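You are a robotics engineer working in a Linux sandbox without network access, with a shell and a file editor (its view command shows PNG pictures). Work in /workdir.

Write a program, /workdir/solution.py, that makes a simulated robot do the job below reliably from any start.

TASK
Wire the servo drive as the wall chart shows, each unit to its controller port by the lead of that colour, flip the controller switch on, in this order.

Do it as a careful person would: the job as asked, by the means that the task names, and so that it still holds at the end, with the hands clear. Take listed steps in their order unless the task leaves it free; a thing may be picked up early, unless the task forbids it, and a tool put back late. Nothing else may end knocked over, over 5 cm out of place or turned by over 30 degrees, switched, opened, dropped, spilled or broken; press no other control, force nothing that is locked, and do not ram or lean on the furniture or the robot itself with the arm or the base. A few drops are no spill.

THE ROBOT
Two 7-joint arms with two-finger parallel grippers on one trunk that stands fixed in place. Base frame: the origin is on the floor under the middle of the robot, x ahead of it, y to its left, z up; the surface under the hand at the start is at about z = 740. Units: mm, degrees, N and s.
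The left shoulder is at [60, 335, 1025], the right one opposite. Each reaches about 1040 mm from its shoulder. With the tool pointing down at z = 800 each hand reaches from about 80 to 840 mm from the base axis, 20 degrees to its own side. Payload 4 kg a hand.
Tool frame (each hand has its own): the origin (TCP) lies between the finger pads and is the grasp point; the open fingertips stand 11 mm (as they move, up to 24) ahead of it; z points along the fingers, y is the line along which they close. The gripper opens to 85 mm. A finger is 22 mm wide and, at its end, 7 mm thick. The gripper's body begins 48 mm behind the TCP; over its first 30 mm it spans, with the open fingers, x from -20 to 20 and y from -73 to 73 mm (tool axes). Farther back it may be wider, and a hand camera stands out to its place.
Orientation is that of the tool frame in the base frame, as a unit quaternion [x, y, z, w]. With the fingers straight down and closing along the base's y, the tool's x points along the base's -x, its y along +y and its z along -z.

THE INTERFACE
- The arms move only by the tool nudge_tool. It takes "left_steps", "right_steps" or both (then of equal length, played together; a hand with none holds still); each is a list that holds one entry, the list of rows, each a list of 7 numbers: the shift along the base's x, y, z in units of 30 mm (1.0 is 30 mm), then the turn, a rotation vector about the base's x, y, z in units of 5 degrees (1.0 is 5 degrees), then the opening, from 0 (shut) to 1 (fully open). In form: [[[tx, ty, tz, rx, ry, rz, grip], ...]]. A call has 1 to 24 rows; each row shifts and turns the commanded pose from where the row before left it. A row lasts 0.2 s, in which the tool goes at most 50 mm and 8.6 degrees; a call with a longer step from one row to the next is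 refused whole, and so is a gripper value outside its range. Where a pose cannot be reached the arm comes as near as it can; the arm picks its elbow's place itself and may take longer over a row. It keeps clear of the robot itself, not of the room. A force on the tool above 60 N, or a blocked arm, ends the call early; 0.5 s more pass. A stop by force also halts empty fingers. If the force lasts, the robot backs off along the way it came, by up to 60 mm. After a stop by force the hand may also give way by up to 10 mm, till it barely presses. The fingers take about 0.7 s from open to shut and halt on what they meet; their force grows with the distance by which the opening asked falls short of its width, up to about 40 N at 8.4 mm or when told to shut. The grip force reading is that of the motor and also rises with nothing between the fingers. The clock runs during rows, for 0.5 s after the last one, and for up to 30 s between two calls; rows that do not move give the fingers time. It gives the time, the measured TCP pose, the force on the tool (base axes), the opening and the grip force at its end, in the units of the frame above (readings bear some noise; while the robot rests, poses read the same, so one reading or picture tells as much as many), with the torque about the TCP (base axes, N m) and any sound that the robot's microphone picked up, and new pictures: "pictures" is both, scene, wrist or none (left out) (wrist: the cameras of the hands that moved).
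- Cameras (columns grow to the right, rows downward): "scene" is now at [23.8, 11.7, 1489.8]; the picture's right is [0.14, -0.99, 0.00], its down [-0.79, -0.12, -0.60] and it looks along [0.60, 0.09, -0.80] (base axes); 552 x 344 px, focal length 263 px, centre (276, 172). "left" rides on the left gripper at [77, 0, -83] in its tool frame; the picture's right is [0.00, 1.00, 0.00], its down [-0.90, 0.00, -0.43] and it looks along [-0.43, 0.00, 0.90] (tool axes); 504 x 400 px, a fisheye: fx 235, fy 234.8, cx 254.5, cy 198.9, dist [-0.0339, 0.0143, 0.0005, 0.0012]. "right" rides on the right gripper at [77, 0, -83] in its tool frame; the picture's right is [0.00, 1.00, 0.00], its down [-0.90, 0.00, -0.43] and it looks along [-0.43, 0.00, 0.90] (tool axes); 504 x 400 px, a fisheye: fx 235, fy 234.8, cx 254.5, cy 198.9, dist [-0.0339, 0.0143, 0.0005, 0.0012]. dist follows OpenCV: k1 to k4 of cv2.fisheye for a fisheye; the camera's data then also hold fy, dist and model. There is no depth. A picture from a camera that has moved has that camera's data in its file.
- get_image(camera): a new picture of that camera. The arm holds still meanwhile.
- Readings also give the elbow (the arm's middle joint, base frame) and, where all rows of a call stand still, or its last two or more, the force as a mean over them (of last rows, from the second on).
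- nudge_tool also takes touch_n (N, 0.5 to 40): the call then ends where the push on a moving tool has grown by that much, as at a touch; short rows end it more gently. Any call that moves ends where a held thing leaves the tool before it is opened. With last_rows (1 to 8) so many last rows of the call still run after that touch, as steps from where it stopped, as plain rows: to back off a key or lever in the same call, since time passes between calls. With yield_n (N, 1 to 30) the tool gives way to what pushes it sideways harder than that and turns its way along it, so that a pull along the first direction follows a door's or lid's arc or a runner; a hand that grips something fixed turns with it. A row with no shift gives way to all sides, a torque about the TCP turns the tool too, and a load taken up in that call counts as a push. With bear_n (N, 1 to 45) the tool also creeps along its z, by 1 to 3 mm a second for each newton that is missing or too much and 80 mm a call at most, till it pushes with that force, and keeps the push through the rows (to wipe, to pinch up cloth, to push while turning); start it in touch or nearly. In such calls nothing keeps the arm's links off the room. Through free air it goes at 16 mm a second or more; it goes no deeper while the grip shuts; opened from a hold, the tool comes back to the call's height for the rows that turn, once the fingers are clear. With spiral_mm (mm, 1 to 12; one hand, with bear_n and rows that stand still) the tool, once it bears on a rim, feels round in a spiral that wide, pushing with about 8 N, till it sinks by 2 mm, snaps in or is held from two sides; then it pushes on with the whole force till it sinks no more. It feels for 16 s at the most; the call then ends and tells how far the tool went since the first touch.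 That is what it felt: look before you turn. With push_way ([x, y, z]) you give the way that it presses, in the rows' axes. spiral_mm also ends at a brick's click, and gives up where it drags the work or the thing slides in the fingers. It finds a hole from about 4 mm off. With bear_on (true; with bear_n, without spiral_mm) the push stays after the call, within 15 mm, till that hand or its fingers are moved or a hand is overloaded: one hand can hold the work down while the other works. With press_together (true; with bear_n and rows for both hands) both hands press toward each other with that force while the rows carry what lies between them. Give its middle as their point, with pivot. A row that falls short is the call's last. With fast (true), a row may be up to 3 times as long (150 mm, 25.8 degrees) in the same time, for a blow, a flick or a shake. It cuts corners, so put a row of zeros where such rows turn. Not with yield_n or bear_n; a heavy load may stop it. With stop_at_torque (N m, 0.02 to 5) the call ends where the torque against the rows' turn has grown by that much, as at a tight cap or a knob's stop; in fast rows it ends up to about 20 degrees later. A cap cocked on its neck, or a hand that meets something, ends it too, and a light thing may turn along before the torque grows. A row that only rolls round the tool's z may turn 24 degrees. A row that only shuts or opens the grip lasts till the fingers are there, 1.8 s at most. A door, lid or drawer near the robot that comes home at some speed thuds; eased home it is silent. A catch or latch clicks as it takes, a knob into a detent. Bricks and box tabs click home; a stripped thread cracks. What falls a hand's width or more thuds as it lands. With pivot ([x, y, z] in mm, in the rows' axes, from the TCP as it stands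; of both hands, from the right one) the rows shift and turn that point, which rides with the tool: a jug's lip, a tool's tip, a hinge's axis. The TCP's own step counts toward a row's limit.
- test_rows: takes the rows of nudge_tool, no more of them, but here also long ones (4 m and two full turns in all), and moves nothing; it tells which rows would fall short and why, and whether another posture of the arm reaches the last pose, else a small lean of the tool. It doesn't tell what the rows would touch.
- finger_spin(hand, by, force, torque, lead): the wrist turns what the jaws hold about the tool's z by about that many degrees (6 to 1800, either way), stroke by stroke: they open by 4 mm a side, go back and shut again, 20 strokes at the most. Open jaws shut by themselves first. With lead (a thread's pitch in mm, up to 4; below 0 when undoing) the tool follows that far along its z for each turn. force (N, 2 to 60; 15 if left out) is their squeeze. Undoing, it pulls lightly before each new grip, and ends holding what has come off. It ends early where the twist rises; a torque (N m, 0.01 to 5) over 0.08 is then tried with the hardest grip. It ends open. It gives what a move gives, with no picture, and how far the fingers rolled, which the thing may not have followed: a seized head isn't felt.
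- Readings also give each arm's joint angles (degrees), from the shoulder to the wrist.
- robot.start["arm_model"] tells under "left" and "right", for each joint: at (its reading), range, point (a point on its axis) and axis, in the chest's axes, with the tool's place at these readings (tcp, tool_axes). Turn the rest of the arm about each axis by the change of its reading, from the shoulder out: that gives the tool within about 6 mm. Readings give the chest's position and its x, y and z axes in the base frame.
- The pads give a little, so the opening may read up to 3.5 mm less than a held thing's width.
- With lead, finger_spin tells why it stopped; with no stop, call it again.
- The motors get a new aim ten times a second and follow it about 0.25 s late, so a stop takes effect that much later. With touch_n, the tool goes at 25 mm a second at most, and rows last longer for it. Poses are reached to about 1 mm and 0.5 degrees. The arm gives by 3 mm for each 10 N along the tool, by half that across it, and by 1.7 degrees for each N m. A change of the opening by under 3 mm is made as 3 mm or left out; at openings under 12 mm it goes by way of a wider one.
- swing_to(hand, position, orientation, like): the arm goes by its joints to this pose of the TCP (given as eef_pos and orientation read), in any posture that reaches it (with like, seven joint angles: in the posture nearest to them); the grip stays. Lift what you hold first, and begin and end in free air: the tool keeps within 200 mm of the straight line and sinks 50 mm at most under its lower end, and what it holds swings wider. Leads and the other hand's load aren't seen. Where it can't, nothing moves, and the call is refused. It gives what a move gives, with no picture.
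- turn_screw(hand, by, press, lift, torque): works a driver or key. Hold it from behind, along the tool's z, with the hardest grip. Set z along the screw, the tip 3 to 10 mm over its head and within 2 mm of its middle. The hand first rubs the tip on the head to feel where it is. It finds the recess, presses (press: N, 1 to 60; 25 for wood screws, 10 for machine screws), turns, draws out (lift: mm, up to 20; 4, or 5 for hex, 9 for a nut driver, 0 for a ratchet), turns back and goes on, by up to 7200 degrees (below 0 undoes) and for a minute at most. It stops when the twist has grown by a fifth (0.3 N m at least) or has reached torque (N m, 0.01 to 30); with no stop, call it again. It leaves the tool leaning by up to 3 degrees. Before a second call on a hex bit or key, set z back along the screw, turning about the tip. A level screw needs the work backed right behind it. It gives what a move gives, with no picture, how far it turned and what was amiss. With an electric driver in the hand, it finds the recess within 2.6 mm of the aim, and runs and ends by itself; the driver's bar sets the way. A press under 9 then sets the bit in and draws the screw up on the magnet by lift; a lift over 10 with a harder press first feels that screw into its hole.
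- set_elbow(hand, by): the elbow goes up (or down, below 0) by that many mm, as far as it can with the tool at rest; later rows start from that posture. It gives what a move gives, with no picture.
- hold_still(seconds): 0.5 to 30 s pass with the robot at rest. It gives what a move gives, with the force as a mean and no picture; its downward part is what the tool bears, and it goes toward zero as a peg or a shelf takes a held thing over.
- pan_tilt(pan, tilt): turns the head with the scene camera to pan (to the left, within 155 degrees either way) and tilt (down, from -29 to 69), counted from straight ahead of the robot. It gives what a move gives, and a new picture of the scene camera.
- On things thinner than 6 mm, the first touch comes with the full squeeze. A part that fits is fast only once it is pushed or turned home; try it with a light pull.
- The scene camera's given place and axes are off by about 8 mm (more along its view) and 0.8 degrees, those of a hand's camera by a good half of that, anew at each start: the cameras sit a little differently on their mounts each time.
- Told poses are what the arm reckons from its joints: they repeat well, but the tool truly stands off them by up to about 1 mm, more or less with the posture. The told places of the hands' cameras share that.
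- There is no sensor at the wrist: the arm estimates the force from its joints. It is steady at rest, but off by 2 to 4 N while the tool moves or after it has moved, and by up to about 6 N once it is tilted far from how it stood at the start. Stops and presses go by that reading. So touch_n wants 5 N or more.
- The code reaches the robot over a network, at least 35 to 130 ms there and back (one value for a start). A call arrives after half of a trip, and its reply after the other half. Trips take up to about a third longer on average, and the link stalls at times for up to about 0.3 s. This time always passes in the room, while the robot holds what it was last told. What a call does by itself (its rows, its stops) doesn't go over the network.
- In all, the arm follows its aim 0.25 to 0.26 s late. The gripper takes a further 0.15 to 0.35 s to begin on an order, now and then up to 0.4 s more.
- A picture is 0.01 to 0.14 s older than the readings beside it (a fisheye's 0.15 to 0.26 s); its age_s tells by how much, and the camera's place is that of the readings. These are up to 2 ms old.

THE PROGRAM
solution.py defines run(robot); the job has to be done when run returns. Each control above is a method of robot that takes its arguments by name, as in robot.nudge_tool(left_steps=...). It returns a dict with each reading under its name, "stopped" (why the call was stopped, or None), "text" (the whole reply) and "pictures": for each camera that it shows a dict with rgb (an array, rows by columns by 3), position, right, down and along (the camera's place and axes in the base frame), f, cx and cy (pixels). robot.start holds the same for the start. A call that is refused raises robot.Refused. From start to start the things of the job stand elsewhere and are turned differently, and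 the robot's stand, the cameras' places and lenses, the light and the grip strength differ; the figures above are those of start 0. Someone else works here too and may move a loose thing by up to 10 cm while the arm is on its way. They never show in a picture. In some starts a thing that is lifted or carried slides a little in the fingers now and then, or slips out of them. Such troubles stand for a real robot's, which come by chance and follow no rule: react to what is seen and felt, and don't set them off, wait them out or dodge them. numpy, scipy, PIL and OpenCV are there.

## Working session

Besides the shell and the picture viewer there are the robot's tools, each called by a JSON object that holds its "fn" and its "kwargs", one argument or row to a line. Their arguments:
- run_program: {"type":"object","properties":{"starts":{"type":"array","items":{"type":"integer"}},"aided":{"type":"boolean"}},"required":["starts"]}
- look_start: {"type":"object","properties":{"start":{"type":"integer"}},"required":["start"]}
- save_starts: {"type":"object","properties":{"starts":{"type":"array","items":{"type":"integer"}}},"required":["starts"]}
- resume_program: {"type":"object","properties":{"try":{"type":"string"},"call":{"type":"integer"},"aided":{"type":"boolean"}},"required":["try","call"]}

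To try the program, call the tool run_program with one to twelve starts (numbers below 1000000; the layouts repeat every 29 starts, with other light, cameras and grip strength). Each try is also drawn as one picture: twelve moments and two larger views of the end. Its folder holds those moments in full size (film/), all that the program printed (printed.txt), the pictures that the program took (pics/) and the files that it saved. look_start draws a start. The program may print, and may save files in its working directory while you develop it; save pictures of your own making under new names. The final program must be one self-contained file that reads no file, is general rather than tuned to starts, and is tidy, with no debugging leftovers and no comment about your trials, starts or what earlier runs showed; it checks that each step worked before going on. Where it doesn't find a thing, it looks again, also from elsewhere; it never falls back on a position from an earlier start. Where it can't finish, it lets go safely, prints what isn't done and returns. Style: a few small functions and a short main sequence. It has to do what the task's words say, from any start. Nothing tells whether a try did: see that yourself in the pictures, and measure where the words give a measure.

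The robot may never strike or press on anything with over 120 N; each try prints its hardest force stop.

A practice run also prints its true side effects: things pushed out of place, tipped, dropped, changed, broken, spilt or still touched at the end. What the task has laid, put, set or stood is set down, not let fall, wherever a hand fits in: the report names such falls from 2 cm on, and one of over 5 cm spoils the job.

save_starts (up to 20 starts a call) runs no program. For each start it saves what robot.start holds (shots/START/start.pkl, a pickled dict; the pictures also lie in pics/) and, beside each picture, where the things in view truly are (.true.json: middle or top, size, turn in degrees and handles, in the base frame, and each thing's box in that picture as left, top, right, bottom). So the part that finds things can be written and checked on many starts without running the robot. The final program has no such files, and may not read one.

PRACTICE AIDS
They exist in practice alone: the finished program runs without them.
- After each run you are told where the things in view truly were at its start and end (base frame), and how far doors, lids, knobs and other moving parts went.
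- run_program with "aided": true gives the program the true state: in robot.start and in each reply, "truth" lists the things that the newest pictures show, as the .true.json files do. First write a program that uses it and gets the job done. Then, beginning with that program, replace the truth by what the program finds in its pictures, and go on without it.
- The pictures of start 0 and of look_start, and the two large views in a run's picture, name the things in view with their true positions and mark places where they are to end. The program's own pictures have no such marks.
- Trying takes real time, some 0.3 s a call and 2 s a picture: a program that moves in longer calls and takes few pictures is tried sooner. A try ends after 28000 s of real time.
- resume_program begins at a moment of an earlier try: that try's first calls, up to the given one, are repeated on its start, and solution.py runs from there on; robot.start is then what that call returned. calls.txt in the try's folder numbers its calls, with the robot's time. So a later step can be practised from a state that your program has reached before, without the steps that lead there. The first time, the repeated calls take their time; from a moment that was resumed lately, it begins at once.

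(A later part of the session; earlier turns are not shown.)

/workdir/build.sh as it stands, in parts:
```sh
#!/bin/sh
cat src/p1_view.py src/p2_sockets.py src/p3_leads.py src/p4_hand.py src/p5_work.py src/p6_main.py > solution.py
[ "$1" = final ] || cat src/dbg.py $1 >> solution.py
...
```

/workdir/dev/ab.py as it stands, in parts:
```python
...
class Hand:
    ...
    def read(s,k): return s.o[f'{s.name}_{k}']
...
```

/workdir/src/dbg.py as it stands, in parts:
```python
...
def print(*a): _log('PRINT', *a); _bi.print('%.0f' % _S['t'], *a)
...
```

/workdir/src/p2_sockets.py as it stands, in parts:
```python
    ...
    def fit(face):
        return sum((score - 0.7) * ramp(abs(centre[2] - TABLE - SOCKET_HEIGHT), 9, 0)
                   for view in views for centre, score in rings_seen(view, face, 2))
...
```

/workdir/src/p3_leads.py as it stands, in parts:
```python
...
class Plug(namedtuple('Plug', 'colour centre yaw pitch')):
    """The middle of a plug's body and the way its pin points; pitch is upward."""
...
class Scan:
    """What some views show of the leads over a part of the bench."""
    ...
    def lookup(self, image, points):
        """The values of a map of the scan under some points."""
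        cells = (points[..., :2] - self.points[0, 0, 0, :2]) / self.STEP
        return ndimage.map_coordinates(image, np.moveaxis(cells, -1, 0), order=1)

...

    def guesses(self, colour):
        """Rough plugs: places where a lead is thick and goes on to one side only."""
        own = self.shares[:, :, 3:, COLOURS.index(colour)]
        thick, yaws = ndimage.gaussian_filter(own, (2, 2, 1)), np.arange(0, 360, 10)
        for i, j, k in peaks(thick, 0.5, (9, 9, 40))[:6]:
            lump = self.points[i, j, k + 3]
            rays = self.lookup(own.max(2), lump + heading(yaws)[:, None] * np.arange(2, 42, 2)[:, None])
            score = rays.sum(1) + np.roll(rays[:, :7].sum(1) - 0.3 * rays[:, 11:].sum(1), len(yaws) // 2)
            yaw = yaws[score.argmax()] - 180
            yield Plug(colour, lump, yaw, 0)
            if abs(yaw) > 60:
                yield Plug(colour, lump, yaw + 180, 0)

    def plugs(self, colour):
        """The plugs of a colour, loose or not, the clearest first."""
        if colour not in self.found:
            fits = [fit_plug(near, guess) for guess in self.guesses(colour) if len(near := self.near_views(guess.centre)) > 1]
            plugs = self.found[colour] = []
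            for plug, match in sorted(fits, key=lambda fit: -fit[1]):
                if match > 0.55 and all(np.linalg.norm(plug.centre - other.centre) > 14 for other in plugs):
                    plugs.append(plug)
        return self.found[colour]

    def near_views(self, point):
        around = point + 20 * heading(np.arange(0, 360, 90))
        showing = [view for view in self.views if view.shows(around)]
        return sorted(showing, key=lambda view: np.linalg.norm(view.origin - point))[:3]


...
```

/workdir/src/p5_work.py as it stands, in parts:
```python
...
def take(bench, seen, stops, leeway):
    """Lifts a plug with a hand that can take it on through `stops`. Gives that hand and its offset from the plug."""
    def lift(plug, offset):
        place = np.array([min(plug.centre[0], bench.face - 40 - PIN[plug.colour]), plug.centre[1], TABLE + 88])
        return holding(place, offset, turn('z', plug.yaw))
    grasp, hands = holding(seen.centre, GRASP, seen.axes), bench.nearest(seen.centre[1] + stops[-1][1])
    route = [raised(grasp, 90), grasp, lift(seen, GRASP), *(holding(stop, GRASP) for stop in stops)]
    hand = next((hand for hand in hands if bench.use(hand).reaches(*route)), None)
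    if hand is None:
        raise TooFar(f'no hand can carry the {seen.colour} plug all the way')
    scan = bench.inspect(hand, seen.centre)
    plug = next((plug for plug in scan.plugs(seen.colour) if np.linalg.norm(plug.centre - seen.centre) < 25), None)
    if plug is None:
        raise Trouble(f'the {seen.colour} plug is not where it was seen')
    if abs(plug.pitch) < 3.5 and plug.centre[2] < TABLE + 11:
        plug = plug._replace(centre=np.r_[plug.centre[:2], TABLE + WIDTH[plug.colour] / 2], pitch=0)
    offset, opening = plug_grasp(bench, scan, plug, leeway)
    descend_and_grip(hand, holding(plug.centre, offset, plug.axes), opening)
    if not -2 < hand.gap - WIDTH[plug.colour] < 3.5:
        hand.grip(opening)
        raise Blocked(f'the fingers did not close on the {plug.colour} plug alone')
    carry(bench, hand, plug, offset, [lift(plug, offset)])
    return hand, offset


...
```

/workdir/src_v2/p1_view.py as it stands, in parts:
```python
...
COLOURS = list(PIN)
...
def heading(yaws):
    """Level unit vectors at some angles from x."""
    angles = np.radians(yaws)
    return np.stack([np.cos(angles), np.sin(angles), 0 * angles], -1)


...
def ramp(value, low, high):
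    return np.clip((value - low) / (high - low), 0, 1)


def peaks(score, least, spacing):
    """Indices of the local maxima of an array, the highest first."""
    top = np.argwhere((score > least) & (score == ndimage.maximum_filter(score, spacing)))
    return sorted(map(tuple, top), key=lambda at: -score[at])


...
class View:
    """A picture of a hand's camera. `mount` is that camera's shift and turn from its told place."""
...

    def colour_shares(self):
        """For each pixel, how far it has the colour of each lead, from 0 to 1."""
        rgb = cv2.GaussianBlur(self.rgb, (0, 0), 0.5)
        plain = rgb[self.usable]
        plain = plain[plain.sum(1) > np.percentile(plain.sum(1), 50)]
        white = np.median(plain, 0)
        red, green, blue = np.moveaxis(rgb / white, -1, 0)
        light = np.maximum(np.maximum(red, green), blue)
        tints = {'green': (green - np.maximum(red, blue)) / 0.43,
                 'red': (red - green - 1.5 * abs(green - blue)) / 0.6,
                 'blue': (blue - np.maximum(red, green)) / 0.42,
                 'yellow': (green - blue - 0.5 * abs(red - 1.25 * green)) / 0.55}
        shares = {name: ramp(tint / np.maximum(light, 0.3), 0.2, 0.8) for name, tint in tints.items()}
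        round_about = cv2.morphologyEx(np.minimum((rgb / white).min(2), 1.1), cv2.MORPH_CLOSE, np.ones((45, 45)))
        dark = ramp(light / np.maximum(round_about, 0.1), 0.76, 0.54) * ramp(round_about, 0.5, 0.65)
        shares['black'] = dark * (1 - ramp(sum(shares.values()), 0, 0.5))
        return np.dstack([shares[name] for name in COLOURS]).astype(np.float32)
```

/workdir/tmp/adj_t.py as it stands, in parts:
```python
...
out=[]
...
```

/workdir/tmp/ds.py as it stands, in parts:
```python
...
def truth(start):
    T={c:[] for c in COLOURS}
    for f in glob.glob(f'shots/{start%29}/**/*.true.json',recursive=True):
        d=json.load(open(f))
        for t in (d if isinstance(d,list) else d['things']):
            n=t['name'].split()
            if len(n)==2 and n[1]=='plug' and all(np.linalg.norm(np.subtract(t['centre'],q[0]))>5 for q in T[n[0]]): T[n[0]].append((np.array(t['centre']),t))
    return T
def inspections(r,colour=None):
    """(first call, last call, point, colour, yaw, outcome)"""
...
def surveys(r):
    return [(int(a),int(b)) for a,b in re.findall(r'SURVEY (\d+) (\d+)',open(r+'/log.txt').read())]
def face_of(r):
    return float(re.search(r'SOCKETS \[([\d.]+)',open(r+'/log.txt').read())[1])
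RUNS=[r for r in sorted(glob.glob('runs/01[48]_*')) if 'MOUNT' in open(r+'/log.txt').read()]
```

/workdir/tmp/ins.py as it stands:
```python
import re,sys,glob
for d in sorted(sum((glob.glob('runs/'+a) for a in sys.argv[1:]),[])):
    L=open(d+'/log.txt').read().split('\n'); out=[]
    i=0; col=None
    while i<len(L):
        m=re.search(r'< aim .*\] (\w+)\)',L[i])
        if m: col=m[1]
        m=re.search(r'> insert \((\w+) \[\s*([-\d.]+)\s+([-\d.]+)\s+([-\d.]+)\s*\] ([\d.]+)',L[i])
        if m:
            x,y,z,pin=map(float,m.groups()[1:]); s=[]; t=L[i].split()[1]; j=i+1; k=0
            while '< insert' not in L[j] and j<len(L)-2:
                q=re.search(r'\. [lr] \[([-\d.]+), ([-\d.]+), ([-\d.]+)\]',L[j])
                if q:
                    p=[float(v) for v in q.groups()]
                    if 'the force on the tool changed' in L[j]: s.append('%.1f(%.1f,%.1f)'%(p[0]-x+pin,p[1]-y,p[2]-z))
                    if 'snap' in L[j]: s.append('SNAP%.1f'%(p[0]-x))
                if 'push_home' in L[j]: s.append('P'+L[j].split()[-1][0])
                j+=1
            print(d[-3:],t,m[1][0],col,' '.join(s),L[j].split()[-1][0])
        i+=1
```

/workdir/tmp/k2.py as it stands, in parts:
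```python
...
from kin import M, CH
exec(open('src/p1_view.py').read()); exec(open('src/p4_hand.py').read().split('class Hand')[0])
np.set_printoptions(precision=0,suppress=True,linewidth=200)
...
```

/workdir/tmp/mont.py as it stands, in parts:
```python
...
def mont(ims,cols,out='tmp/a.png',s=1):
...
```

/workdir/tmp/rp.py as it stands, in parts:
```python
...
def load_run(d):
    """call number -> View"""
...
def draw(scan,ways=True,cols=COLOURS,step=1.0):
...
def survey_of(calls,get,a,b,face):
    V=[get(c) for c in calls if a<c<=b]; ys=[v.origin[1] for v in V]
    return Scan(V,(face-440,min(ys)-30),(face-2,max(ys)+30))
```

View /workdir/tmp/a.png

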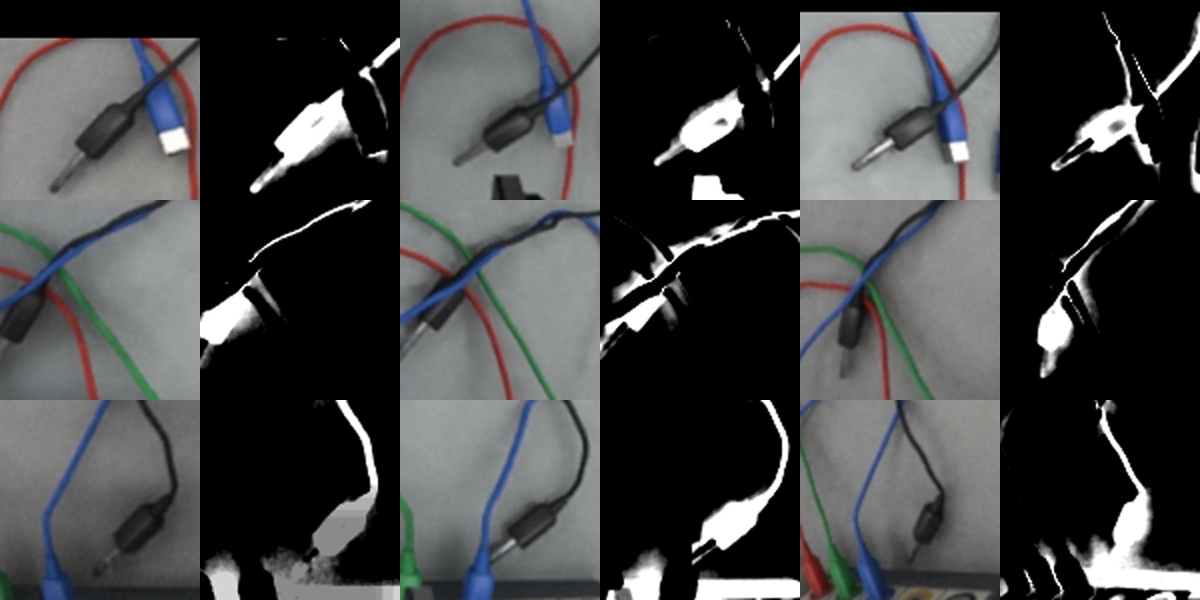

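```bash
cd /workdir && python3 - <<'E'
def sub(f,a,b,n=1):
    s=open(f).read(); assert s.count(a)==n,(f,a,s.count(a)); open(f,'w').write(s.replace(a,b))
s=open('src/p3_leads.py').read()
a=s.index("    def guesses(self, colour):"); b=s.index("    def near_views(self, point):")
s=s[:a]+'''    def guesses(self, colour):
        """Rough plugs: places where a lead is thick and goes on to one side only."""
        own = self.shares[:, :, 3:, COLOURS.index(colour)]
        thick, yaws = ndimage.gaussian_filter(own, (2, 2, 1)), np.arange(0, 360, 10)
        lumps = [self.points[i, j, k + 3] for i, j, k in peaks(thick, 0.5, (9, 9, 40)) if i < len(thick) - 6]
        for lump in [lump for lump in lumps if len(self.near_views(lump)) > 1][:8]:
            rays = self.lookup(own.max(2), lump + heading(yaws)[:, None] * np.arange(2, 42, 2)[:, None])
            score = rays.sum(1) + np.roll(rays[:, :7].sum(1) - 0.3 * rays[:, 11:].sum(1), len(yaws) // 2)
            yaw = yaws[score.argmax()] - 180
            yield Plug(colour, lump, yaw, 0)
            if abs(yaw) > 60:
                yield Plug(colour, lump, yaw + 180, 0)

    def plugs(self, colour, *expected):
        """The plugs of a colour, loose or not, the clearest first."""
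        if colour not in self.found:
            guesses = [(self.near_views(guess.centre), guess) for guess in (*expected, *self.guesses(colour))]
            fits = [fit_plug(views, guess) for views, guess in guesses if len(views) > 1]
            plugs = self.found[colour] = []
            for plug, match in sorted(fits, key=lambda fit: -fit[1]):
                if match > 0.55 and all(np.linalg.norm(plug.centre - other.centre) > 14 for other in plugs):
                    plugs.append(plug)
        return self.found[colour]

'''+s[b:]
open('src/p3_leads.py','w').write(s)
sub('src/p5_work.py',"scan.plugs(seen.colour) if","scan.plugs(seen.colour, seen) if")
E
cat > tmp/ev.py <<'E'
import os; os.environ['OMP_NUM_THREADS']=os.environ['OPENBLAS_NUM_THREADS']='1'
exec(open('tmp/ds.py').read()); cv2.setNumThreads(1)
import textwrap
from multiprocessing import Pool
SRC=open('src/p1_view.py').read(); a=SRC.index('    def colour_shares'); SRC=textwrap.dedent(SRC[a:])
OLD=re.search(r'dark = .*',SRC)[0]
VAR=sys.argv[1:]
_fit=fit_plug; MATCH={}
def fit_plug(*a):
    p,m=_fit(*a); MATCH[id(p)]=(p,m); return p,m
def job(a):
    v,r=a; exec(SRC.replace(OLD,'dark = ramp(light / np.maximum(round_about, 0.1), %s, %s) * ramp(round_about, %s, %s)'%tuple(v.split(','))),globals()); View.colour_shares=colour_shares
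    calls,get=load_run(r); f=face_of(r); T=truth(int(r[-3:]))['black']; out=[]
    for a,b,p,ok in inspections(r,'black')[:5]:
        V=[get(c) for c in calls if a<c<=b]
        if len(V)<2: continue
        sc=Scan(V,p.centre-90,np.minimum(p.centre+90,[f-2,1e9,1e9])); P=sc.plugs('black',p)
        q=next((q for q in P if np.linalg.norm(q.centre-p.centre)<25),None)
        t=min(T,key=lambda t:np.linalg.norm(t[0]-p.centre))
        e=None
        if q and np.linalg.norm((t[0]-p.centre)[:2])<14 and abs(t[1]['yaw']+90-p.yaw)<5: e=np.r_[(q.centre-t[0])@q.axes+[t[1].get('off',0),0,0],q.yaw-90-t[1]['yaw'],q.pitch]
        out.append((r[-3:],q is not None,MATCH[id(q)][1] if q else 0,e))
    return out
with Pool(2) as pool:
    for v in VAR:
        R=sum(pool.map(job,[(v,r) for r in RUNS]),[]); E=np.array([x[3] for x in R if x[3] is not None]); M=np.array([x[2] for x in R])
        print(v,'n',len(R),'missed',[x[0] for x in R if not x[1]],'match pct',np.percentile(M,[5,25,50]).round(2).tolist(),'err n',len(E),'mean',E.mean(0),'sd',E.std(0),flush=True)
E
timeout 570 python3 tmp/ev.py .76,.54,.5,.65 .76,.54,.35,.48 .68,.5,.35,.48 .64,.48,.35,.48
```

```text
.76,.54,.5,.65 n 66 missed ['129', '129', '129'] match pct [0.57, 0.78, 0.82] err n 15 mean [-8.9 -0.2 -0.9  0.2  1.7] sd [1.  1.  0.7 0.7 1.6]
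.76,.54,.35,.48 n 66 missed [] match pct [0.77, 0.81, 0.83] err n 18 mean [-8.7 -0.4 -0.9  0.5  2.4] sd [1.1 1.  0.8 0.9 1.8]
.68,.5,.35,.48 n 66 missed [] match pct [0.8, 0.83, 0.85] err n 18 mean [-8.6 -0.4 -1.2  0.3  1.9] sd [1.1 1.1 0.7 0.6 1.4]
.64,.48,.35,.48 n 66 missed [] match pct [0.77, 0.83, 0.85] err n 18 mean [-8.6 -0.4 -1.3  0.2  1.7] sd [1.2 1.1 0.8 0.7 1.4]
```

```bash
cd /workdir && sed -i 's/dark = ramp(light \/ np.maximum(round_about, 0.1), 0.76, 0.54) \* ramp(round_about, 0.5, 0.65)/dark = ramp(light \/ np.maximum(round_about, 0.1), 0.7, 0.52) * ramp(round_about, 0.35, 0.48)/' src/p1_view.py && grep -n "dark = " src/p1_view.py && cat > tmp/ev2.py <<'E'
import os; os.environ['OMP_NUM_THREADS']=os.environ['OPENBLAS_NUM_THREADS']='1'
exec(open('tmp/ds.py').read()); cv2.setNumThreads(1)
from multiprocessing import Pool
_fit=fit_plug; MATCH={}
def fit_plug(*a):
    p,m=_fit(*a); MATCH[id(p)]=(p,m); return p,m
def job(a):
    r,k=a; calls,get=load_run(r); f=face_of(r); t=time.time()
    L=open(r+'/log.txt').read(); a,b=surveys(r)[k]; ys=np.array(re.search(r'SOCKETS \[.*?\] \[(.*?)\]',L)[1].split(),float).reshape(5,2)
    sc=survey_of(calls,get,a,b,f); P=sc.plugs('black')
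    P=[p for p in P if np.linalg.norm(np.c_[[f-20]*2,ys[3],[786]*2]-p.centre,axis=1).min()>20]
    old=re.search(r'black([^|\n]*)',re.search(r'SURVEY %d %d.*'%(a,b),L)[0])
    return '%s %2d old %d | '%(r[-3:],k,old[1].count('/') if old else -1)+'  '.join('%.0f,%.0f,%.0f/%.0f m%.2f'%(p.centre[0]-f,p.centre[1]-ys[:2,1].mean(),p.centre[2]-740,p.yaw,MATCH[id(p)][1]) for p in P)+' (%.0fs)'%(time.time()-t)
J=[('runs/018_start109',k) for k in (2,5,7,10,13,16,17,18,21)]+[('runs/018_start129',k) for k in (0,4,12)]+[('runs/018_start106',k) for k in (3,4,12)]+[(r,k) for r in RUNS if r[-3:] in('108','110','111','112','113','114','115','133') for k in (0,5)]
with Pool(2) as pool:
    for s in pool.imap(job,J): print(s,flush=True)
E
timeout 570 python3 tmp/ev2.py
```

```text
121:        dark = ramp(light / np.maximum(round_about, 0.1), 0.7, 0.52) * ramp(round_about, 0.35, 0.48)
109  2 old 1 | -155,348,7/-3 m0.87  -203,121,9/-47 m0.81 (4s)
109  5 old 1 | -154,326,7/39 m0.85  -139,-44,10/-37 m0.78 (4s)
109  7 old 1 | -158,310,11/46 m0.85  -104,-51,9/-49 m0.79 (3s)
109 10 old 1 | -151,195,9/88 m0.87  -39,-114,10/-41 m0.66 (4s)
109 13 old 0 | -117,-61,7/-37 m0.81 (3s)
109 16 old 0 | -42,104,6/-46 m0.83 (4s)
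109 17 old 0 | -48,104,5/-50 m0.84 (3s)
109 18 old 0 | -49,104,5/-50 m0.84 (3s)
109 21 old 0 | -63,77,3/-68 m0.79 (4s)
129  0 old 1 | -72,-164,5/-9 m0.85  -70,-55,6/-2 m0.83 (4s)
129  4 old 0 | -72,-164,5/-9 m0.85  -70,-55,6/-3 m0.82 (4s)
129 12 old 0 | -75,-163,5/-10 m0.85  -72,-55,7/-2 m0.85 (3s)
106  3 old 1 | -100,345,8/-3 m0.85  -193,77,8/-68 m0.84 (4s)
106  4 old 1 | -101,345,7/-5 m0.86  -194,75,7/-62 m0.85 (4s)
106 12 old 2 | -127,298,10/57 m0.83  -106,-66,16/-53 m0.80 (3s)
108  0 old 2 | -101,-43,6/13 m0.88  -76,-150,6/13 m0.85 (4s)
108  5 old 2 | -232,54,7/-80 m0.87  -103,395,7/12 m0.85 (4s)
110  0 old 2 | -131,-147,4/-6 m0.86  -120,-38,4/-4 m0.86 (3s)
110  5 old 2 | -120,406,6/-5 m0.86  -109,156,6/10 m0.79 (4s)
111  0 old 2 | -76,-61,7/-1 m0.86  -78,-170,7/-7 m0.85 (4s)
111  5 old 2 | -92,295,7/-29 m0.86  -87,186,7/-0 m0.84 (4s)
112  0 old 2 | -87,-165,5/-11 m0.86  -77,-54,6/-5 m0.84  -415,-252,-1/93 m0.65  -412,143,2/-87 m0.60 (5s)
112  5 old 2 | -172,96,8/-83 m0.82  -93,448,8/4 m0.79  -414,148,-2/-89 m0.70  -414,-261,-1/93 m0.65  -414,491,-5/-95 m0.63  -411,121,4/89 m0.57  -410,87,6/91 m0.57 (5s)
113  0 old 2 | -157,-151,5/-9 m0.87  -127,-39,4/-11 m0.86 (3s)
113  5 old 2 | -126,412,7/4 m0.88  -105,303,6/4 m0.86 (4s)
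114  0 old 1 | -106,-74,6/14 m0.85  -77,-180,6/16 m0.84 (4s)
114  5 old 1 | -169,46,5/-45 m0.85  -102,349,7/4 m0.83  -411,-41,3/-92 m0.56 (5s)
115  0 old 2 | -66,-28,6/1 m0.87  -64,-137,5/1 m0.85 (3s)
115  5 old 1 | -94,382,7/-1 m0.86 (3s)
133  0 old 2 | -98,-147,6/0 m0.87  -98,-36,6/-5 m0.87 (4s)
133  5 old 1 | -217,72,8/-85 m0.85  -93,423,9/3 m0.83 (4s)
```

```bash
cd /workdir && F='plug_grasp (\|< aim\|< insert True\|> insert\|push_home\|still_seated\|SWING\|MOUNT\|! plug_grasp'; W=185 ./lg 018_start115 0 500 | grep -v "$F"; echo; W=150 ./lg 018_start110 180 1130 | grep -v "$F"; python3 - <<'E'
exec(open('tmp/ds.py').read())
ims=[]
for r,ks in (('runs/018_start115',(2,5)),('runs/018_start110',(0,5,8,10,11,14))):
    calls,get=load_run(r); S=surveys(r); f=face_of(r)
    ims+=[draw(survey_of(calls,get,*S[k],f),ways=False,step=1.6)[:230] for k in ks]
mont(ims,2)
E
```

```text
 94 112.0 SURVEY 58 94 green -103,-316,7/-28 -51,-219,7/-28 | red -124,29,8/-32 -65,122,8/-33 | blue -193,146,9/-30 -141,241,8/-25 | black -63,-138,5/1 -65,-28,6/1 | yellow -135,305,8/8
 94 112.0 > lay (black[ 620.1 -118.2 745.8] yaw 1 pitch -0.2 [620.1 301.1 0. ] 14 ([515.6 405.2 825. ]))
 158 212.2 SURVEY 122 158 green -103,-316,7/-28 -51,-219,7/-28 | red -122,31,7/-47 -65,122,8/-33 | blue -192,148,7/-35 -141,241,9/-25 | black -91,381,7/0 | yellow -135,305,8/8 -143,418,
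 158 212.2 > lay (red[563.2 -58.4 747.3] yaw -47 pitch -0.6 [621. -29.8 0. ] 14)
 213 273.9 SURVEY 177 213 green -103,-316,8/-28 -52,-219,8/-28 | red -79,60,9/-5 -64,122,8/-40 | blue -193,146,9/-30 -141,241,8/-25 | black -91,381,7/-0 | yellow -135,305,8/8 -143,418,9
 213 273.9 > plug_in (green[ 633.9 -308.5 747.9] yaw -28 pitch 1.2 1 14)
 224 285.1 ! plug_in the green plug has no room round it
 224 285.1 > fish (green way[ 612.7 -297.3 747.8]..[ 535.3 -380.7 744.5])
 269 332.7 SURVEY 233 269 green -102,-316,7/-28 -105,-177,7/-5 | red -79,60,9/-5 -64,122,8/-40 | blue -193,147,9/-30 -141,241,8/-25 | black -91,381,7/0 | yellow -135,305,8/8 -143,418,8/
 269 332.7 > plug_in (green[ 583.1 -405.9 747.1] yaw -28 pitch 0.4 0 20)
 331 405.4 SURVEY 296 331 green -105,-176,7/-6 | red -79,60,9/-5 -64,122,8/-39 | blue -193,146,9/-30 -141,241,8/-25 | black -91,381,7/1 | yellow -135,305,8/8 -143,418,8/5
 331 405.4 > plug_in (green[ 581. -266.2 747.4] yaw -6 pitch -0.8 1 26)
 392 481.0 SURVEY 357 392 red -79,60,9/-5 -64,122,8/-40 | blue -193,147,9/-30 -141,241,8/-25 | black -91,381,7/0 | yellow -135,306,8/8 -143,418,9/5
 392 481.0 > plug_in (red[606.4 -29.8 748.5] yaw -5 pitch -0.3 0 14)

 152 195.8 SURVEY 115 152 green -194,-203,7/-37 -210,139,10/39 | red -123,20,7/-51 -121,70,7/-49 | blue -24,185,9/3 -100,269,8/-12 | black -231,81,6/-
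 152 195.8 > lay (black[452.3 140.4 745.6] yaw -85 pitch -3.0 [564. 367.9 0. ] 20)
 207 265.6 SURVEY 171 207 green -171,-74,7/-86 -111,345,10/59 | red -126,22,7/-27 -121,70,7/-49 | blue -23,185,8/2 -100,269,8/-13 | black -120,407,6/-
 207 265.6 > lay (red[561.8 129.6 747.3] yaw -49 pitch 0.6 [561.8 514.4 0. ] 14 ([513. 554.4 825. ]))
 264 346.1 SURVEY 227 264 green -178,-3,7/-71 -109,341,10/47 | red -163,151,8/-64 -100,474,10/5 | blue -24,185,9/2 -100,269,8/-13 | black -120,407,7/-
 264 346.1 > lay (red[520.1 210.2 747.9] yaw -64 pitch -1.7 [583. 404.4 0. ] 20)
 320 413.7 SURVEY 283 320 green -178,-3,7/-71 -109,341,10/46 | red -149,364,8/0 -103,472,8/1 | blue -24,185,8/2 -100,269,8/-13 | black -120,407,6/-7 |
 320 413.7 > plug_in (green[505. 55.9 746.8] yaw -71 pitch 1.7 0 14)
 381 490.9 SURVEY 346 381 green -142,169,11/97 | red -148,363,8/5 -103,472,8/1 | blue -77,146,10/13 -31,157,8/41 | black -112,155,6/14 -120,406,6/-4 |
 381 490.9 > plug_in (green[541.3 228. 750.8] yaw 97 pitch -4.3 1 20)
 443 564.8 SURVEY 408 443 red -148,363,8/5 -103,472,8/1 | blue -76,146,9/10 -31,155,9/43 | black -104,172,7/-19 -120,406,6/-4 | yellow -178,271,8/-24 
 443 564.8 > plug_in (red[534.6 421.7 747.6] yaw 5 pitch -0.5 0 14)
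 446 570.4 ! plug_in no hand can carry the red plug all the way
 446 570.4 > lay (red[534.6 421.7 747.6] yaw 5 pitch -0.5 (513.0 0) 20)
 501 639.5 SURVEY 465 501 red -208,-40,8/-29 -220,358,9/77 | blue -76,146,8/10 -30,155,8/43 | black -104,172,6/-20 -117,378,6/23 | yellow -179,271,8/-
 501 639.5 > plug_in (red[475.2 19. 747.6] yaw -29 pitch 0.3 0 20)
 562 717.6 SURVEY 527 562 red -248,55,7/110 | blue -31,152,11/79 -65,155,10/53 | black -97,163,9/68 -143,210,7/46 | yellow -207,118,10/74 -178,133,11/
 562 717.6 > plug_in (red[434.9 114.3 746.8] yaw 110 pitch 1.6 1 26)
 622 792.3 SURVEY 587 622 blue -31,152,10/79 -65,155,9/53 | black -97,162,8/70 -143,210,6/47 | yellow -210,119,9/57 -178,132,10/73
 622 792.3 > plug_in (blue[652.4 211.3 749.9] yaw 79 pitch 0.9 0 14)
 633 804.9 ! plug_in the blue plug has no room round it
 633 804.9 > fish (blue way[647.8 187.8 748.3]..[586. 167.6 744.6])
 678 851.3 SURVEY 642 678 blue -31,149,10/85 -65,154,9/58 | black -97,162,8/71 -142,209,6/46 | yellow -210,119,9/57 -178,132,11/73
 678 851.3 > plug_in (blue[652.3 208.6 750.4] yaw 85 pitch -0.6 0 20)
 689 862.8 ! plug_in the blue plug has no room round it
 689 862.8 > fish (blue way[650.2 184.7 749.5]..[588.8 166.6 744.8])
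 733 910.4 SURVEY 698 733 blue -30,150,9/90 -65,153,8/59 | black -97,162,7/69 -143,210,6/46 | yellow -210,119,8/57 -178,132,8/73
 733 910.4 > plug_in (blue[617.6 212. 747.5] yaw 59 pitch 0.8 1 26)
 744 920.9 ! plug_in the blue plug has no room round it
 744 920.9 > fish (blue way[605.4 191.3 746.4]..[650.6 153.6 743.4])
 789 966.5 SURVEY 753 789 blue -72,91,8/23 -31,150,10/81 | black -93,173,7/69 -143,210,6/46 | yellow -210,119,9/56 -178,132,9/75
 789 966.5 > plug_in (blue[611. 150.2 748.4] yaw 23 pitch 1.3 0 32)
 851 1041.6 SURVEY 816 851 blue -59,90,10/76 | black -93,173,7/69 -143,210,6/47 | yellow -210,119,9/56 -178,132,11/75
 851 1041.6 > plug_in (blue[624.4 148.9 750.3] yaw 76 pitch 3.6 1 38)
 862 1053.1 ! plug_in the blue plug has no room round it
 862 1053.1 > fish (blue way[618.7 125.6 748.5]..[668.8 37.7 759.1])
 907 1100.2 SURVEY 871 907 blue -76,8,7/67 | black -94,173,8/69 | yellow -210,119,9/56 -178,132,11/75
 907 1100.2 > plug_in (blue[607.1 66.9 747. ] yaw 67 pitch -1.5 1 44)
```

View /workdir/tmp/a.png

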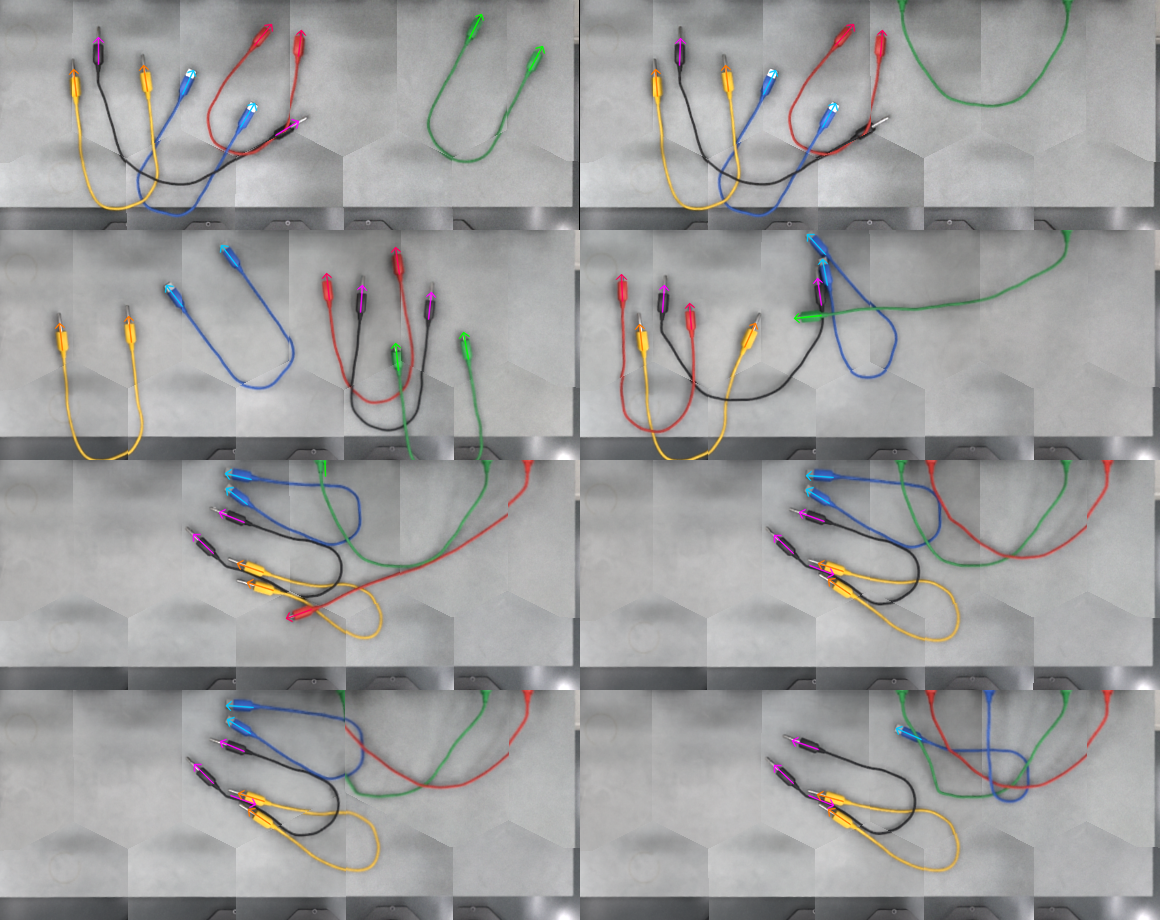

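```bash
cd /workdir && F='< aim\|< insert True\|> insert\|push_home\|still_seated\|SWING\|MOUNT\|! plug_grasp'; W=150 ./lg 018_start112 560 960 | grep -v "$F"; echo; W=150 ./lg 018_start133 420 900 | grep -v "$F"; python3 tmp/ins.py '018_*' | grep -v '^[0-9]* [0-9.]* . [a-z]* [-0-9.]*([^ ]*) SNAP[^ ]* PT T$'; python3 - <<'E'
exec(open('tmp/ds.py').read())
ims=[]
for r,ts in (('runs/018_start112',(617,691,764,778)),('runs/018_start133',(461,694)),('runs/018_start114',(509,724))):
    calls,get=load_run(r); L=open(r+'/log.txt').read().split('\n'); f=face_of(r)
    for t in ts:
        n=max(int(l.split()[0]) for l in L if l.strip() and float(l.split()[1])<=t+.6)
        a,b,p,ok=[i for i in inspections(r) if i[1]<=n][-1]; V=[get(c) for c in calls if a<c<=b]
        sc=Scan(V,p.centre-70,np.minimum(p.centre+70,[f-2,1e9,1e9])); sc.plugs(p.colour,p)
        ims.append(draw(sc,False,[p.colour],step=.5))
mont(ims,4)
E
```

```text
 520 591.8 SURVEY 485 520 red -97,88,6/-27 -124,93,8/-25 | blue -85,161,8/-8 -66,270,9/-8 | black -169,96,6/-82 -89,448,8/4 | yellow -127,318,9/17 -12
 520 591.8 > plug_in (red[483.8 -52.9 746.5] yaw -27 pitch -1.9 0 14)
 531 603.3 < plug_grasp (red[476.1 -52.7 747.5] yaw -15 pitch 0.0 14) ([-7. 0. 20.] 30)
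 535 617.0 ! plug_in the fingers did not close on the red plug alone
 535 617.0 > fish (red way[462.3 -42.2 758.1]..[417.8 -4.2 741.8])
 581 664.8 SURVEY 545 581 red -95,91,6/-32 -126,96,9/177 | blue -85,161,8/-8 -66,270,8/-8 | black -167,81,4/-68 -89,442,8/14 | yellow -126,317,8/18 -1
 581 664.8 > plug_in (red[485.5 -50.8 746.4] yaw -32 pitch 1.9 0 20)
 592 677.1 < plug_grasp (red[484.3 -51.4 747.5] yaw -33 pitch 0.0 20) ([-7. 0. 20.] 30)
 596 691.2 ! plug_in the fingers did not close on the red plug alone
 596 691.2 > fish (red way[465.1 -38.2 746.5]..[410.6 1.6 741.6])
 642 738.2 SURVEY 606 642 red -94,94,7/-30 -124,97,8/179 | blue -85,161,8/-8 -66,270,9/-8 | black -169,82,4/-70 -89,442,10/14 | yellow -127,317,9/18 -
 642 738.2 > plug_in (red[456.2 -44. 748.4] yaw 179 pitch 1.1 1 26)
 653 750.5 < plug_grasp (red[453.5 -44.6 751.6] yaw 177 pitch -15.3 26) ([-7. 0. 23.5] 30)
 658 764.2 ! plug_in the fingers did not close on the red plug alone
 658 764.2 > fish (red way[480.2 -44.6 750.1]..[562.3 229.9 759.1])
 665 778.5 ! fish the fingers met something on their way down
 701 807.6 SURVEY 665 701 red -125,100,8/-4 -90,101,7/-31 | blue -85,161,8/-8 -66,270,8/-8 | black -172,77,5/-76 -89,442,9/14 | yellow -126,317,9/18 -
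 701 807.6 > plug_in (red[455.3 -41.4 748. ] yaw -4 pitch 3.5 0 32)
 712 819.7 < plug_grasp (red[452.5 -41.7 748.4] yaw -5 pitch 5.6 32) ([-11. 0. 23.5] 23)
 758 908.2 < insert False
 758 908.2 > put_back (right red[455.3 -41.4 748. ] yaw -4 pitch 3.5 [-11. 0. 23.5])
 763 918.9 ! plug_in the red plug did not go in
 799 948.2 SURVEY 763 799 red -126,-259,8/-20 -95,27,10/53 | blue -85,161,7/-9 -66,270,8/-8 | black -254,-72,6/-114 -174,349,9/120 | yellow -121,321,1
 799 948.2 > plug_in (red[ 485.6 -114.2 750. ] yaw 53 pitch 3.4 1 38)
 810 959.4 < plug_grasp (red[ 486.1 -114.3 747.5] yaw 52 pitch 0.0 38) ([-7. 0. 20.] 23)

 362 440.1 SURVEY 327 362 red -105,61,11/-15 | blue -98,184,8/32 -161,275,8/30 | black -89,423,9/4 | yellow -93,370,9/-11 -73,478,9/-10
 362 440.1 < side_of (red[527.8 20.5 750.9] yaw -15 pitch 6.2) 0
 362 440.1 > plug_in (red[527.8 20.5 750.9] yaw -15 pitch 6.2 0 14)
 373 451.2 < plug_grasp (red[527.8 20.2 752.9] yaw -13 pitch 7.0 14) ([-7. 0. 23.5] 30)
 377 460.9 ! plug_in the fingers did not close on the red plug alone
 377 460.9 > fish (red way[504.8 26.7 746.7]..[488.8 53.6 744.3])
 424 511.5 SURVEY 388 424 red -92,73,8/-26 -164,91,9/-10 | blue -102,183,8/30 -161,275,8/30 | black -89,423,9/3 | yellow -94,370,9/-11 -73,478,10/-10
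 424 511.5 > plug_in (red[540.4 32.6 747.9] yaw -26 pitch 0.3 0 20)
 434 521.2 < plug_grasp (red[540.4 32.4 747.5] yaw -26 pitch 0.0 20) ([-7. 0. 20.] 30)
 485 593.3 SURVEY 450 485 red -102,-51,10/4 | blue -101,143,10/89 -160,201,11/83 | black -110,379,10/59 | yellow -95,350,9/-9 -73,478,10/-10
 485 593.3 > plug_in (red[531. -91. 750.3] yaw 4 pitch -6.9 1 26)
 496 604.8 < plug_grasp (red[530.2 -91. 749.6] yaw 4 pitch -4.7 26) ([-7. 0. 23.5] 23)
 524 652.3 < insert False
 524 652.3 > put_back (right red[531. -91. 750.3] yaw 4 pitch -6.9 [-7. 0. 23.5])
 527 656.2 ! plug_in the red plug did not go in
 562 682.9 SURVEY 527 562 red -78,-30,14/114 | blue -100,165,9/112 -154,174,10/82 | black -110,378,10/59 | yellow -95,350,9/-9 -73,478,9/-10
 562 682.9 > plug_in (red[555. -70.1 753.6] yaw 114 pitch 4.6 1 32)
 573 694.3 ! plug_in the red plug is not where it was seen
 607 719.6 SURVEY 573 607 red -77,-31,14/109 | blue -100,165,9/112 -154,174,10/82 | black -110,378,10/59 | yellow -95,350,9/-9 -73,478,10/-10
 607 719.6 > plug_in (red[555.8 -71.3 754. ] yaw 109 pitch 0.4 1 38)
 618 730.7 ! plug_in the red plug is not where it was seen
 652 756.0 SURVEY 618 652 red -77,-31,13/110 | blue -99,165,9/112 -153,174,11/82 | black -110,378,10/59 | yellow -95,350,9/-9 -73,478,9/-10
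 652 756.0 > plug_in (red[555.7 -70.9 753.1] yaw 110 pitch 0.2 1 44)
 663 768.0 ! plug_in the red plug is not where it was seen
 697 794.2 SURVEY 663 697 red -77,-31,13/112 | blue -99,165,9/112 -154,174,11/82 | black -110,379,10/59 | yellow -95,350,10/-9 -73,478,10/-10
 697 794.2 > plug_in (red[555.4 -70.9 753.2] yaw 112 pitch 1.7 1 50)
 708 805.3 ! plug_in the red plug is not where it was seen
 742 830.5 SURVEY 708 742 red -77,-31,14/109 | blue -100,165,9/112 -154,174,11/82 | black -110,378,10/59 | yellow -95,350,9/-9 -73,478,10/-10
 742 830.5 > plug_in (blue[533.1 125. 748.9] yaw 112 pitch 6.7 0 14)
 753 842.9 < plug_grasp (blue[533.2 126.4 746.7] yaw 110 pitch -3.5 14) ([-7. 0. 20.] 30)
108 659.7 r blue -0.8(0.1,-1.2) -0.8(0.0,1.5) -0.9(0.2,-2.6) -0.2(0.0,3.6) -0.8(0.6,-5.4) -1.0(0.7,-0.7) -0.9(2.0,0.5) -0.8(-0.8,0.3) -0.9(2.5,-2.1) -1.0(-1.3,-2.0) -0.6(-0.5,7.0) -0.8(0.2,-7.4) F
108 786.9 r blue 1.4(0.3,1.0) 6.6(-0.1,1.1) SNAP-1.0 PT T
108 939.7 l black 2.1(1.0,0.0) 13.4(0.2,0.4) SNAP0.0 PT T
109 787.0 r blue -3.2(0.6,0.2) 2.8(-0.2,2.7) SNAP-3.8 PT T
109 1111.2 r black -0.8(0.9,-0.5) -1.0(0.8,1.9) -0.7(0.0,-2.6) -0.8(-0.3,5.3) 5.6(0.4,-6.0) PF 7.7(1.4,-1.0) PF F
112 852.0 r red 2.6(-0.3,0.4) PF PF F
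112 1418.4 l black -0.8(-0.4,0.1) 16.7(-0.2,1.5) SNAP-3.8 PT T
113 727.9 l blue 0.4(0.4,-0.4) 3.0(0.7,0.7) SNAP-1.6 PT T
113 1033.2 l yellow 10.9(0.1,0.6) PF 12.1(0.2,3.0) 1.7(-0.6,-1.8) 11.0(0.2,3.5) SNAP2.6 PT T
115 597.6 r red 2.3(0.0,0.7) 2.4(-0.2,0.7) -1.3(0.1,-2.3) 2.3(0.1,1.7) SNAP-1.9 PT T
115 759.7 r blue -1.0(0.1,-0.3) -0.6(0.7,3.1) -1.1(-0.8,-2.2) -0.9(0.9,3.7) -1.0(0.1,-4.2) -0.9(0.6,-0.4) -0.9(1.9,0.9) -1.1(-1.9,0.4) -1.2(2.4,-1.8) -0.9(-1.6,-1.3) 1.5(0.0,6.3) SNAP1.5 PT T
115 964.3 l black 0.8(-0.6,-0.4) 10.4(-0.5,0.8) SNAP-1.2 PT T
129 1438.3 l black 0.0(-0.3,0.2) 8.3(-0.4,1.4) SNAP-1.0 PT T
133 284.4 l green 1.3(-0.2,0.1) 1.7(-0.4,1.9) -1.9(-1.2,-1.6) 1.7(-0.2,3.3) SNAP-1.6 PT T
133 374.7 r green 2.2(-0.1,0.1) 2.7(0.3,1.2) -1.4(0.3,-1.5) -1.4(0.3,3.9) -1.7(-0.5,-4.5) 3.3(0.2,1.4) SNAP-2.8 PT T
133 622.5 r red 4.2(-0.3,0.0) PF F
```

View /workdir/tmp/a.png

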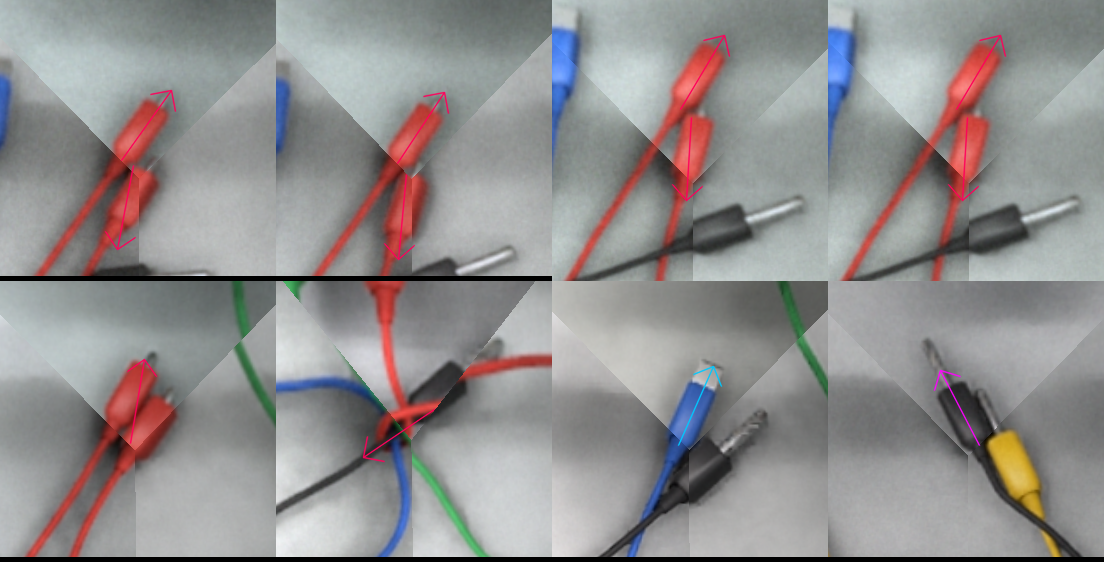

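```bash
cd /workdir && python3 - <<'E'
import re,glob
for r in sorted(glob.glob('runs/018_*')):
    L=open(r+'/log.txt').read().split('\n')
    for i,l in enumerate(L):
        if '> fish' in l:
            s=[]; j=i+1
            while 'SURVEY' not in L[j] and j<i+14:
                m=re.search(r'\. [lr] \[(.*?)\] lean \S+ F \[(.*?)\] gap (\S+)',L[j])
                if m and float(m[3])<10: s.append('%s g%s%s'%([round(float(x)) for x in m[1].split(',')],m[3],' STOP' if 'stopped' in L[j] else ''))
                if 'descend_and_grip' in L[j] and '>' in L[j]: s.append(re.search(r'yaw\S+?\)',L[j])[0])
                j+=1
            print(r[-3:],l.split()[1],re.sub(' +',' ',l.split('fish')[1])[:40].split('..')[0],*s)
E
```

```text
106 976.7  (black way[542.9 238.3 758.5] yaw61) [533, 224, 773] g3.2 [501, 167, 781] g3.2 [501, 167, 768] g3.2
109 648.6  (blue way[ 577.7 -125.6 753.4] yaw-14) [514, -108, 765] g2.4 [451, -93, 780] g2.4 [451, -93, 766] g2.4
109 707.2  (blue way[ 517.8 -109.6 747.7] yaw-18) [476, -102, 765] g3.2 [415, -82, 781] g3.2 [415, -82, 766] g3.2
109 919.4  (black way[ 544.7 -172.7 754. ] yaw-87) [515, -151, 787] g0.0 [512, -86, 781] g0.0 [512, -85, 768] g0.0
109 978.9  (black way[ 545.3 -167.6 736.2] yaw-85) [515, -135, 775] g2.4 [510, -71, 781] g2.4 [510, -72, 768] g2.4
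109 1028.5  (black way[ 528.4 -124.4 750.1] yaw-68) [498, -65, 765] g3.6 [495, -45, 778] g3.6 STOP [496, -46, 767] g3.6
109 1226.4  (black way[613.4 9.5 745.4] yaw-4) [608, 10, 764] g2.7 [542, 15, 781] g2.7 [543, 16, 766] g2.7
109 1276.8  (black way[605.2 35.5 758. ] yaw9) [600, 35, 776] g2.4 [534, 24, 781] g2.4 [535, 23, 766] g2.4
109 1627.4  (black way[682.8 460.5 759.1]
109 1657.2  (black way[666.4 464.2 759.1]
109 1689.1  (black way[669.2 458.7 759.1]
109 1720.9  (black way[ 677. -166.9 767.9]
109 1752.6  (black way[673.2 464.8 759.1]
109 1784.2  (black way[ 675. -177. 790.]
109 1815.5  (black way[ 677. -168.6 772. ] yaw-0)
110 804.9  (blue way[647.8 187.8 748.3] yaw-7) [583, 19, 768] g1.6 [566, 30, 780] g0.3 STOP [568, 30, 771] g0.3
110 862.8  (blue way[650.2 184.7 749.5] yaw-10) [577, 20, 768] g0.0 [516, 35, 780] g0.0 [517, 35, 767] g0.0
110 920.9  (blue way[605.4 191.3 746.4] yaw59) [599, 181, 765] g2.4 [567, 125, 781] g2.4 [567, 125, 767] g2.4
110 1053.1  (blue way[618.7 125.6 748.5] yaw81) [612, 102, 765] g2.7 [573, 39, 780] g2.7 [574, 38, 766] g2.7
110 1334.5  (yellow way[500.3 167.5 746.7] yaw77) [499, 162, 764] g7.6 [484, 98, 782] g7.6 [484, 98, 766] g7.6
111 447.9  (red way[458.9 205.4 749.4] yaw17) [442, 200, 765] g7.6 [380, 181, 781] g7.6 [380, 181, 765] g7.6
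112 617.0  (red way[462.3 -42.2 758.1] yaw-4) [389, -19, 768] g0.0 [323, -18, 778] g0.0 [322, -17, 766] g0.0
112 691.2  (red way[465.1 -38.2 746.5] yaw-0) [382, -30, 768] g0.0 [318, -31, 780] g0.0 [317, -30, 768] g0.0 STOP
112 764.2  (red way[480.2 -44.6 750.1] yaw-19)
112 1336.7  (black way[430.1 153.6 750.2] yaw-46) [439, 146, 770] g2.9 [470, 99, 781] g2.9 [470, 99, 768] g2.9 STOP
112 1548.4  (yellow way[476.5 113.1 748. ] yaw46) [464, 100, 764] g2.4 [420, 53, 781] g2.4 [420, 53, 766] g2.4
113 211.4  (black way[454. 72.5 756.8] yaw-89) [453, 78, 770] g6.8 [454, 143, 782] g6.8 [453, 143, 769] g6.8 STOP
114 508.9  (blue way[423.5 67.6 747.7] yaw-14) [350, 94, 765] g3.2 [413, 78, 781] g3.2 [413, 78, 766] g3.2
114 723.7  (black way[452.7 332.4 753.8] yaw43) [384, 266, 766] g2.9 [337, 222, 781] g2.9 [338, 222, 766] g2.9
114 781.2  (black way[411.7 278.2 750.9] yaw35) [362, 236, 765] g3.2 [308, 200, 780] g3.2 [308, 200, 766] g3.2
114 899.6  (black way[403.8 19.1 759.1] yaw-72) [395, 48, 764] g3.2 [375, 109, 781] g3.2 [374, 109, 767] g3.2
115 285.1  (green way[ 612.7 -297.3 747.8] yaw-28) [608, -294, 764] g8.3 [550, -265, 781] g8.3 [550, -265, 766] g8.3
133 208.5  (green way[420.2 63.8 753.2] yaw36) [359, 45, 767] g2.4 [411, 84, 782] g2.4 [411, 84, 771] g2.4 STOP
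133 460.9  (red way[504.8 26.7 746.7] yaw-6) [440, 56, 768] g2.4 [376, 63, 781] g2.4 [376, 63, 767] g2.4
133 1062.7  (black way[530.6 -43.6 761. ] yaw-45) [527, -38, 779] g2.4 [504, -20, 784] g2.4 STOP [506, -20, 768] g2.4
133 1113.0  (black way[518.4 -33.1 754.5] yaw-27) [513, -30, 772] g2.4 [493, -23, 782] g2.4 STOP [493, -23, 766] g2.4
133 1162.8  (black way[501.1 -34.4 746.8] yaw-36) [486, -25, 766] g2.4 [447, 2, 781] g2.4 STOP [448, 2, 767] g2.4
133 1217.0  (black way[482.2 -3.1 736. ] yaw-54) [453, 34, 765] g2.4 [414, 87, 781] g2.4 [414, 86, 766] g2.4
```

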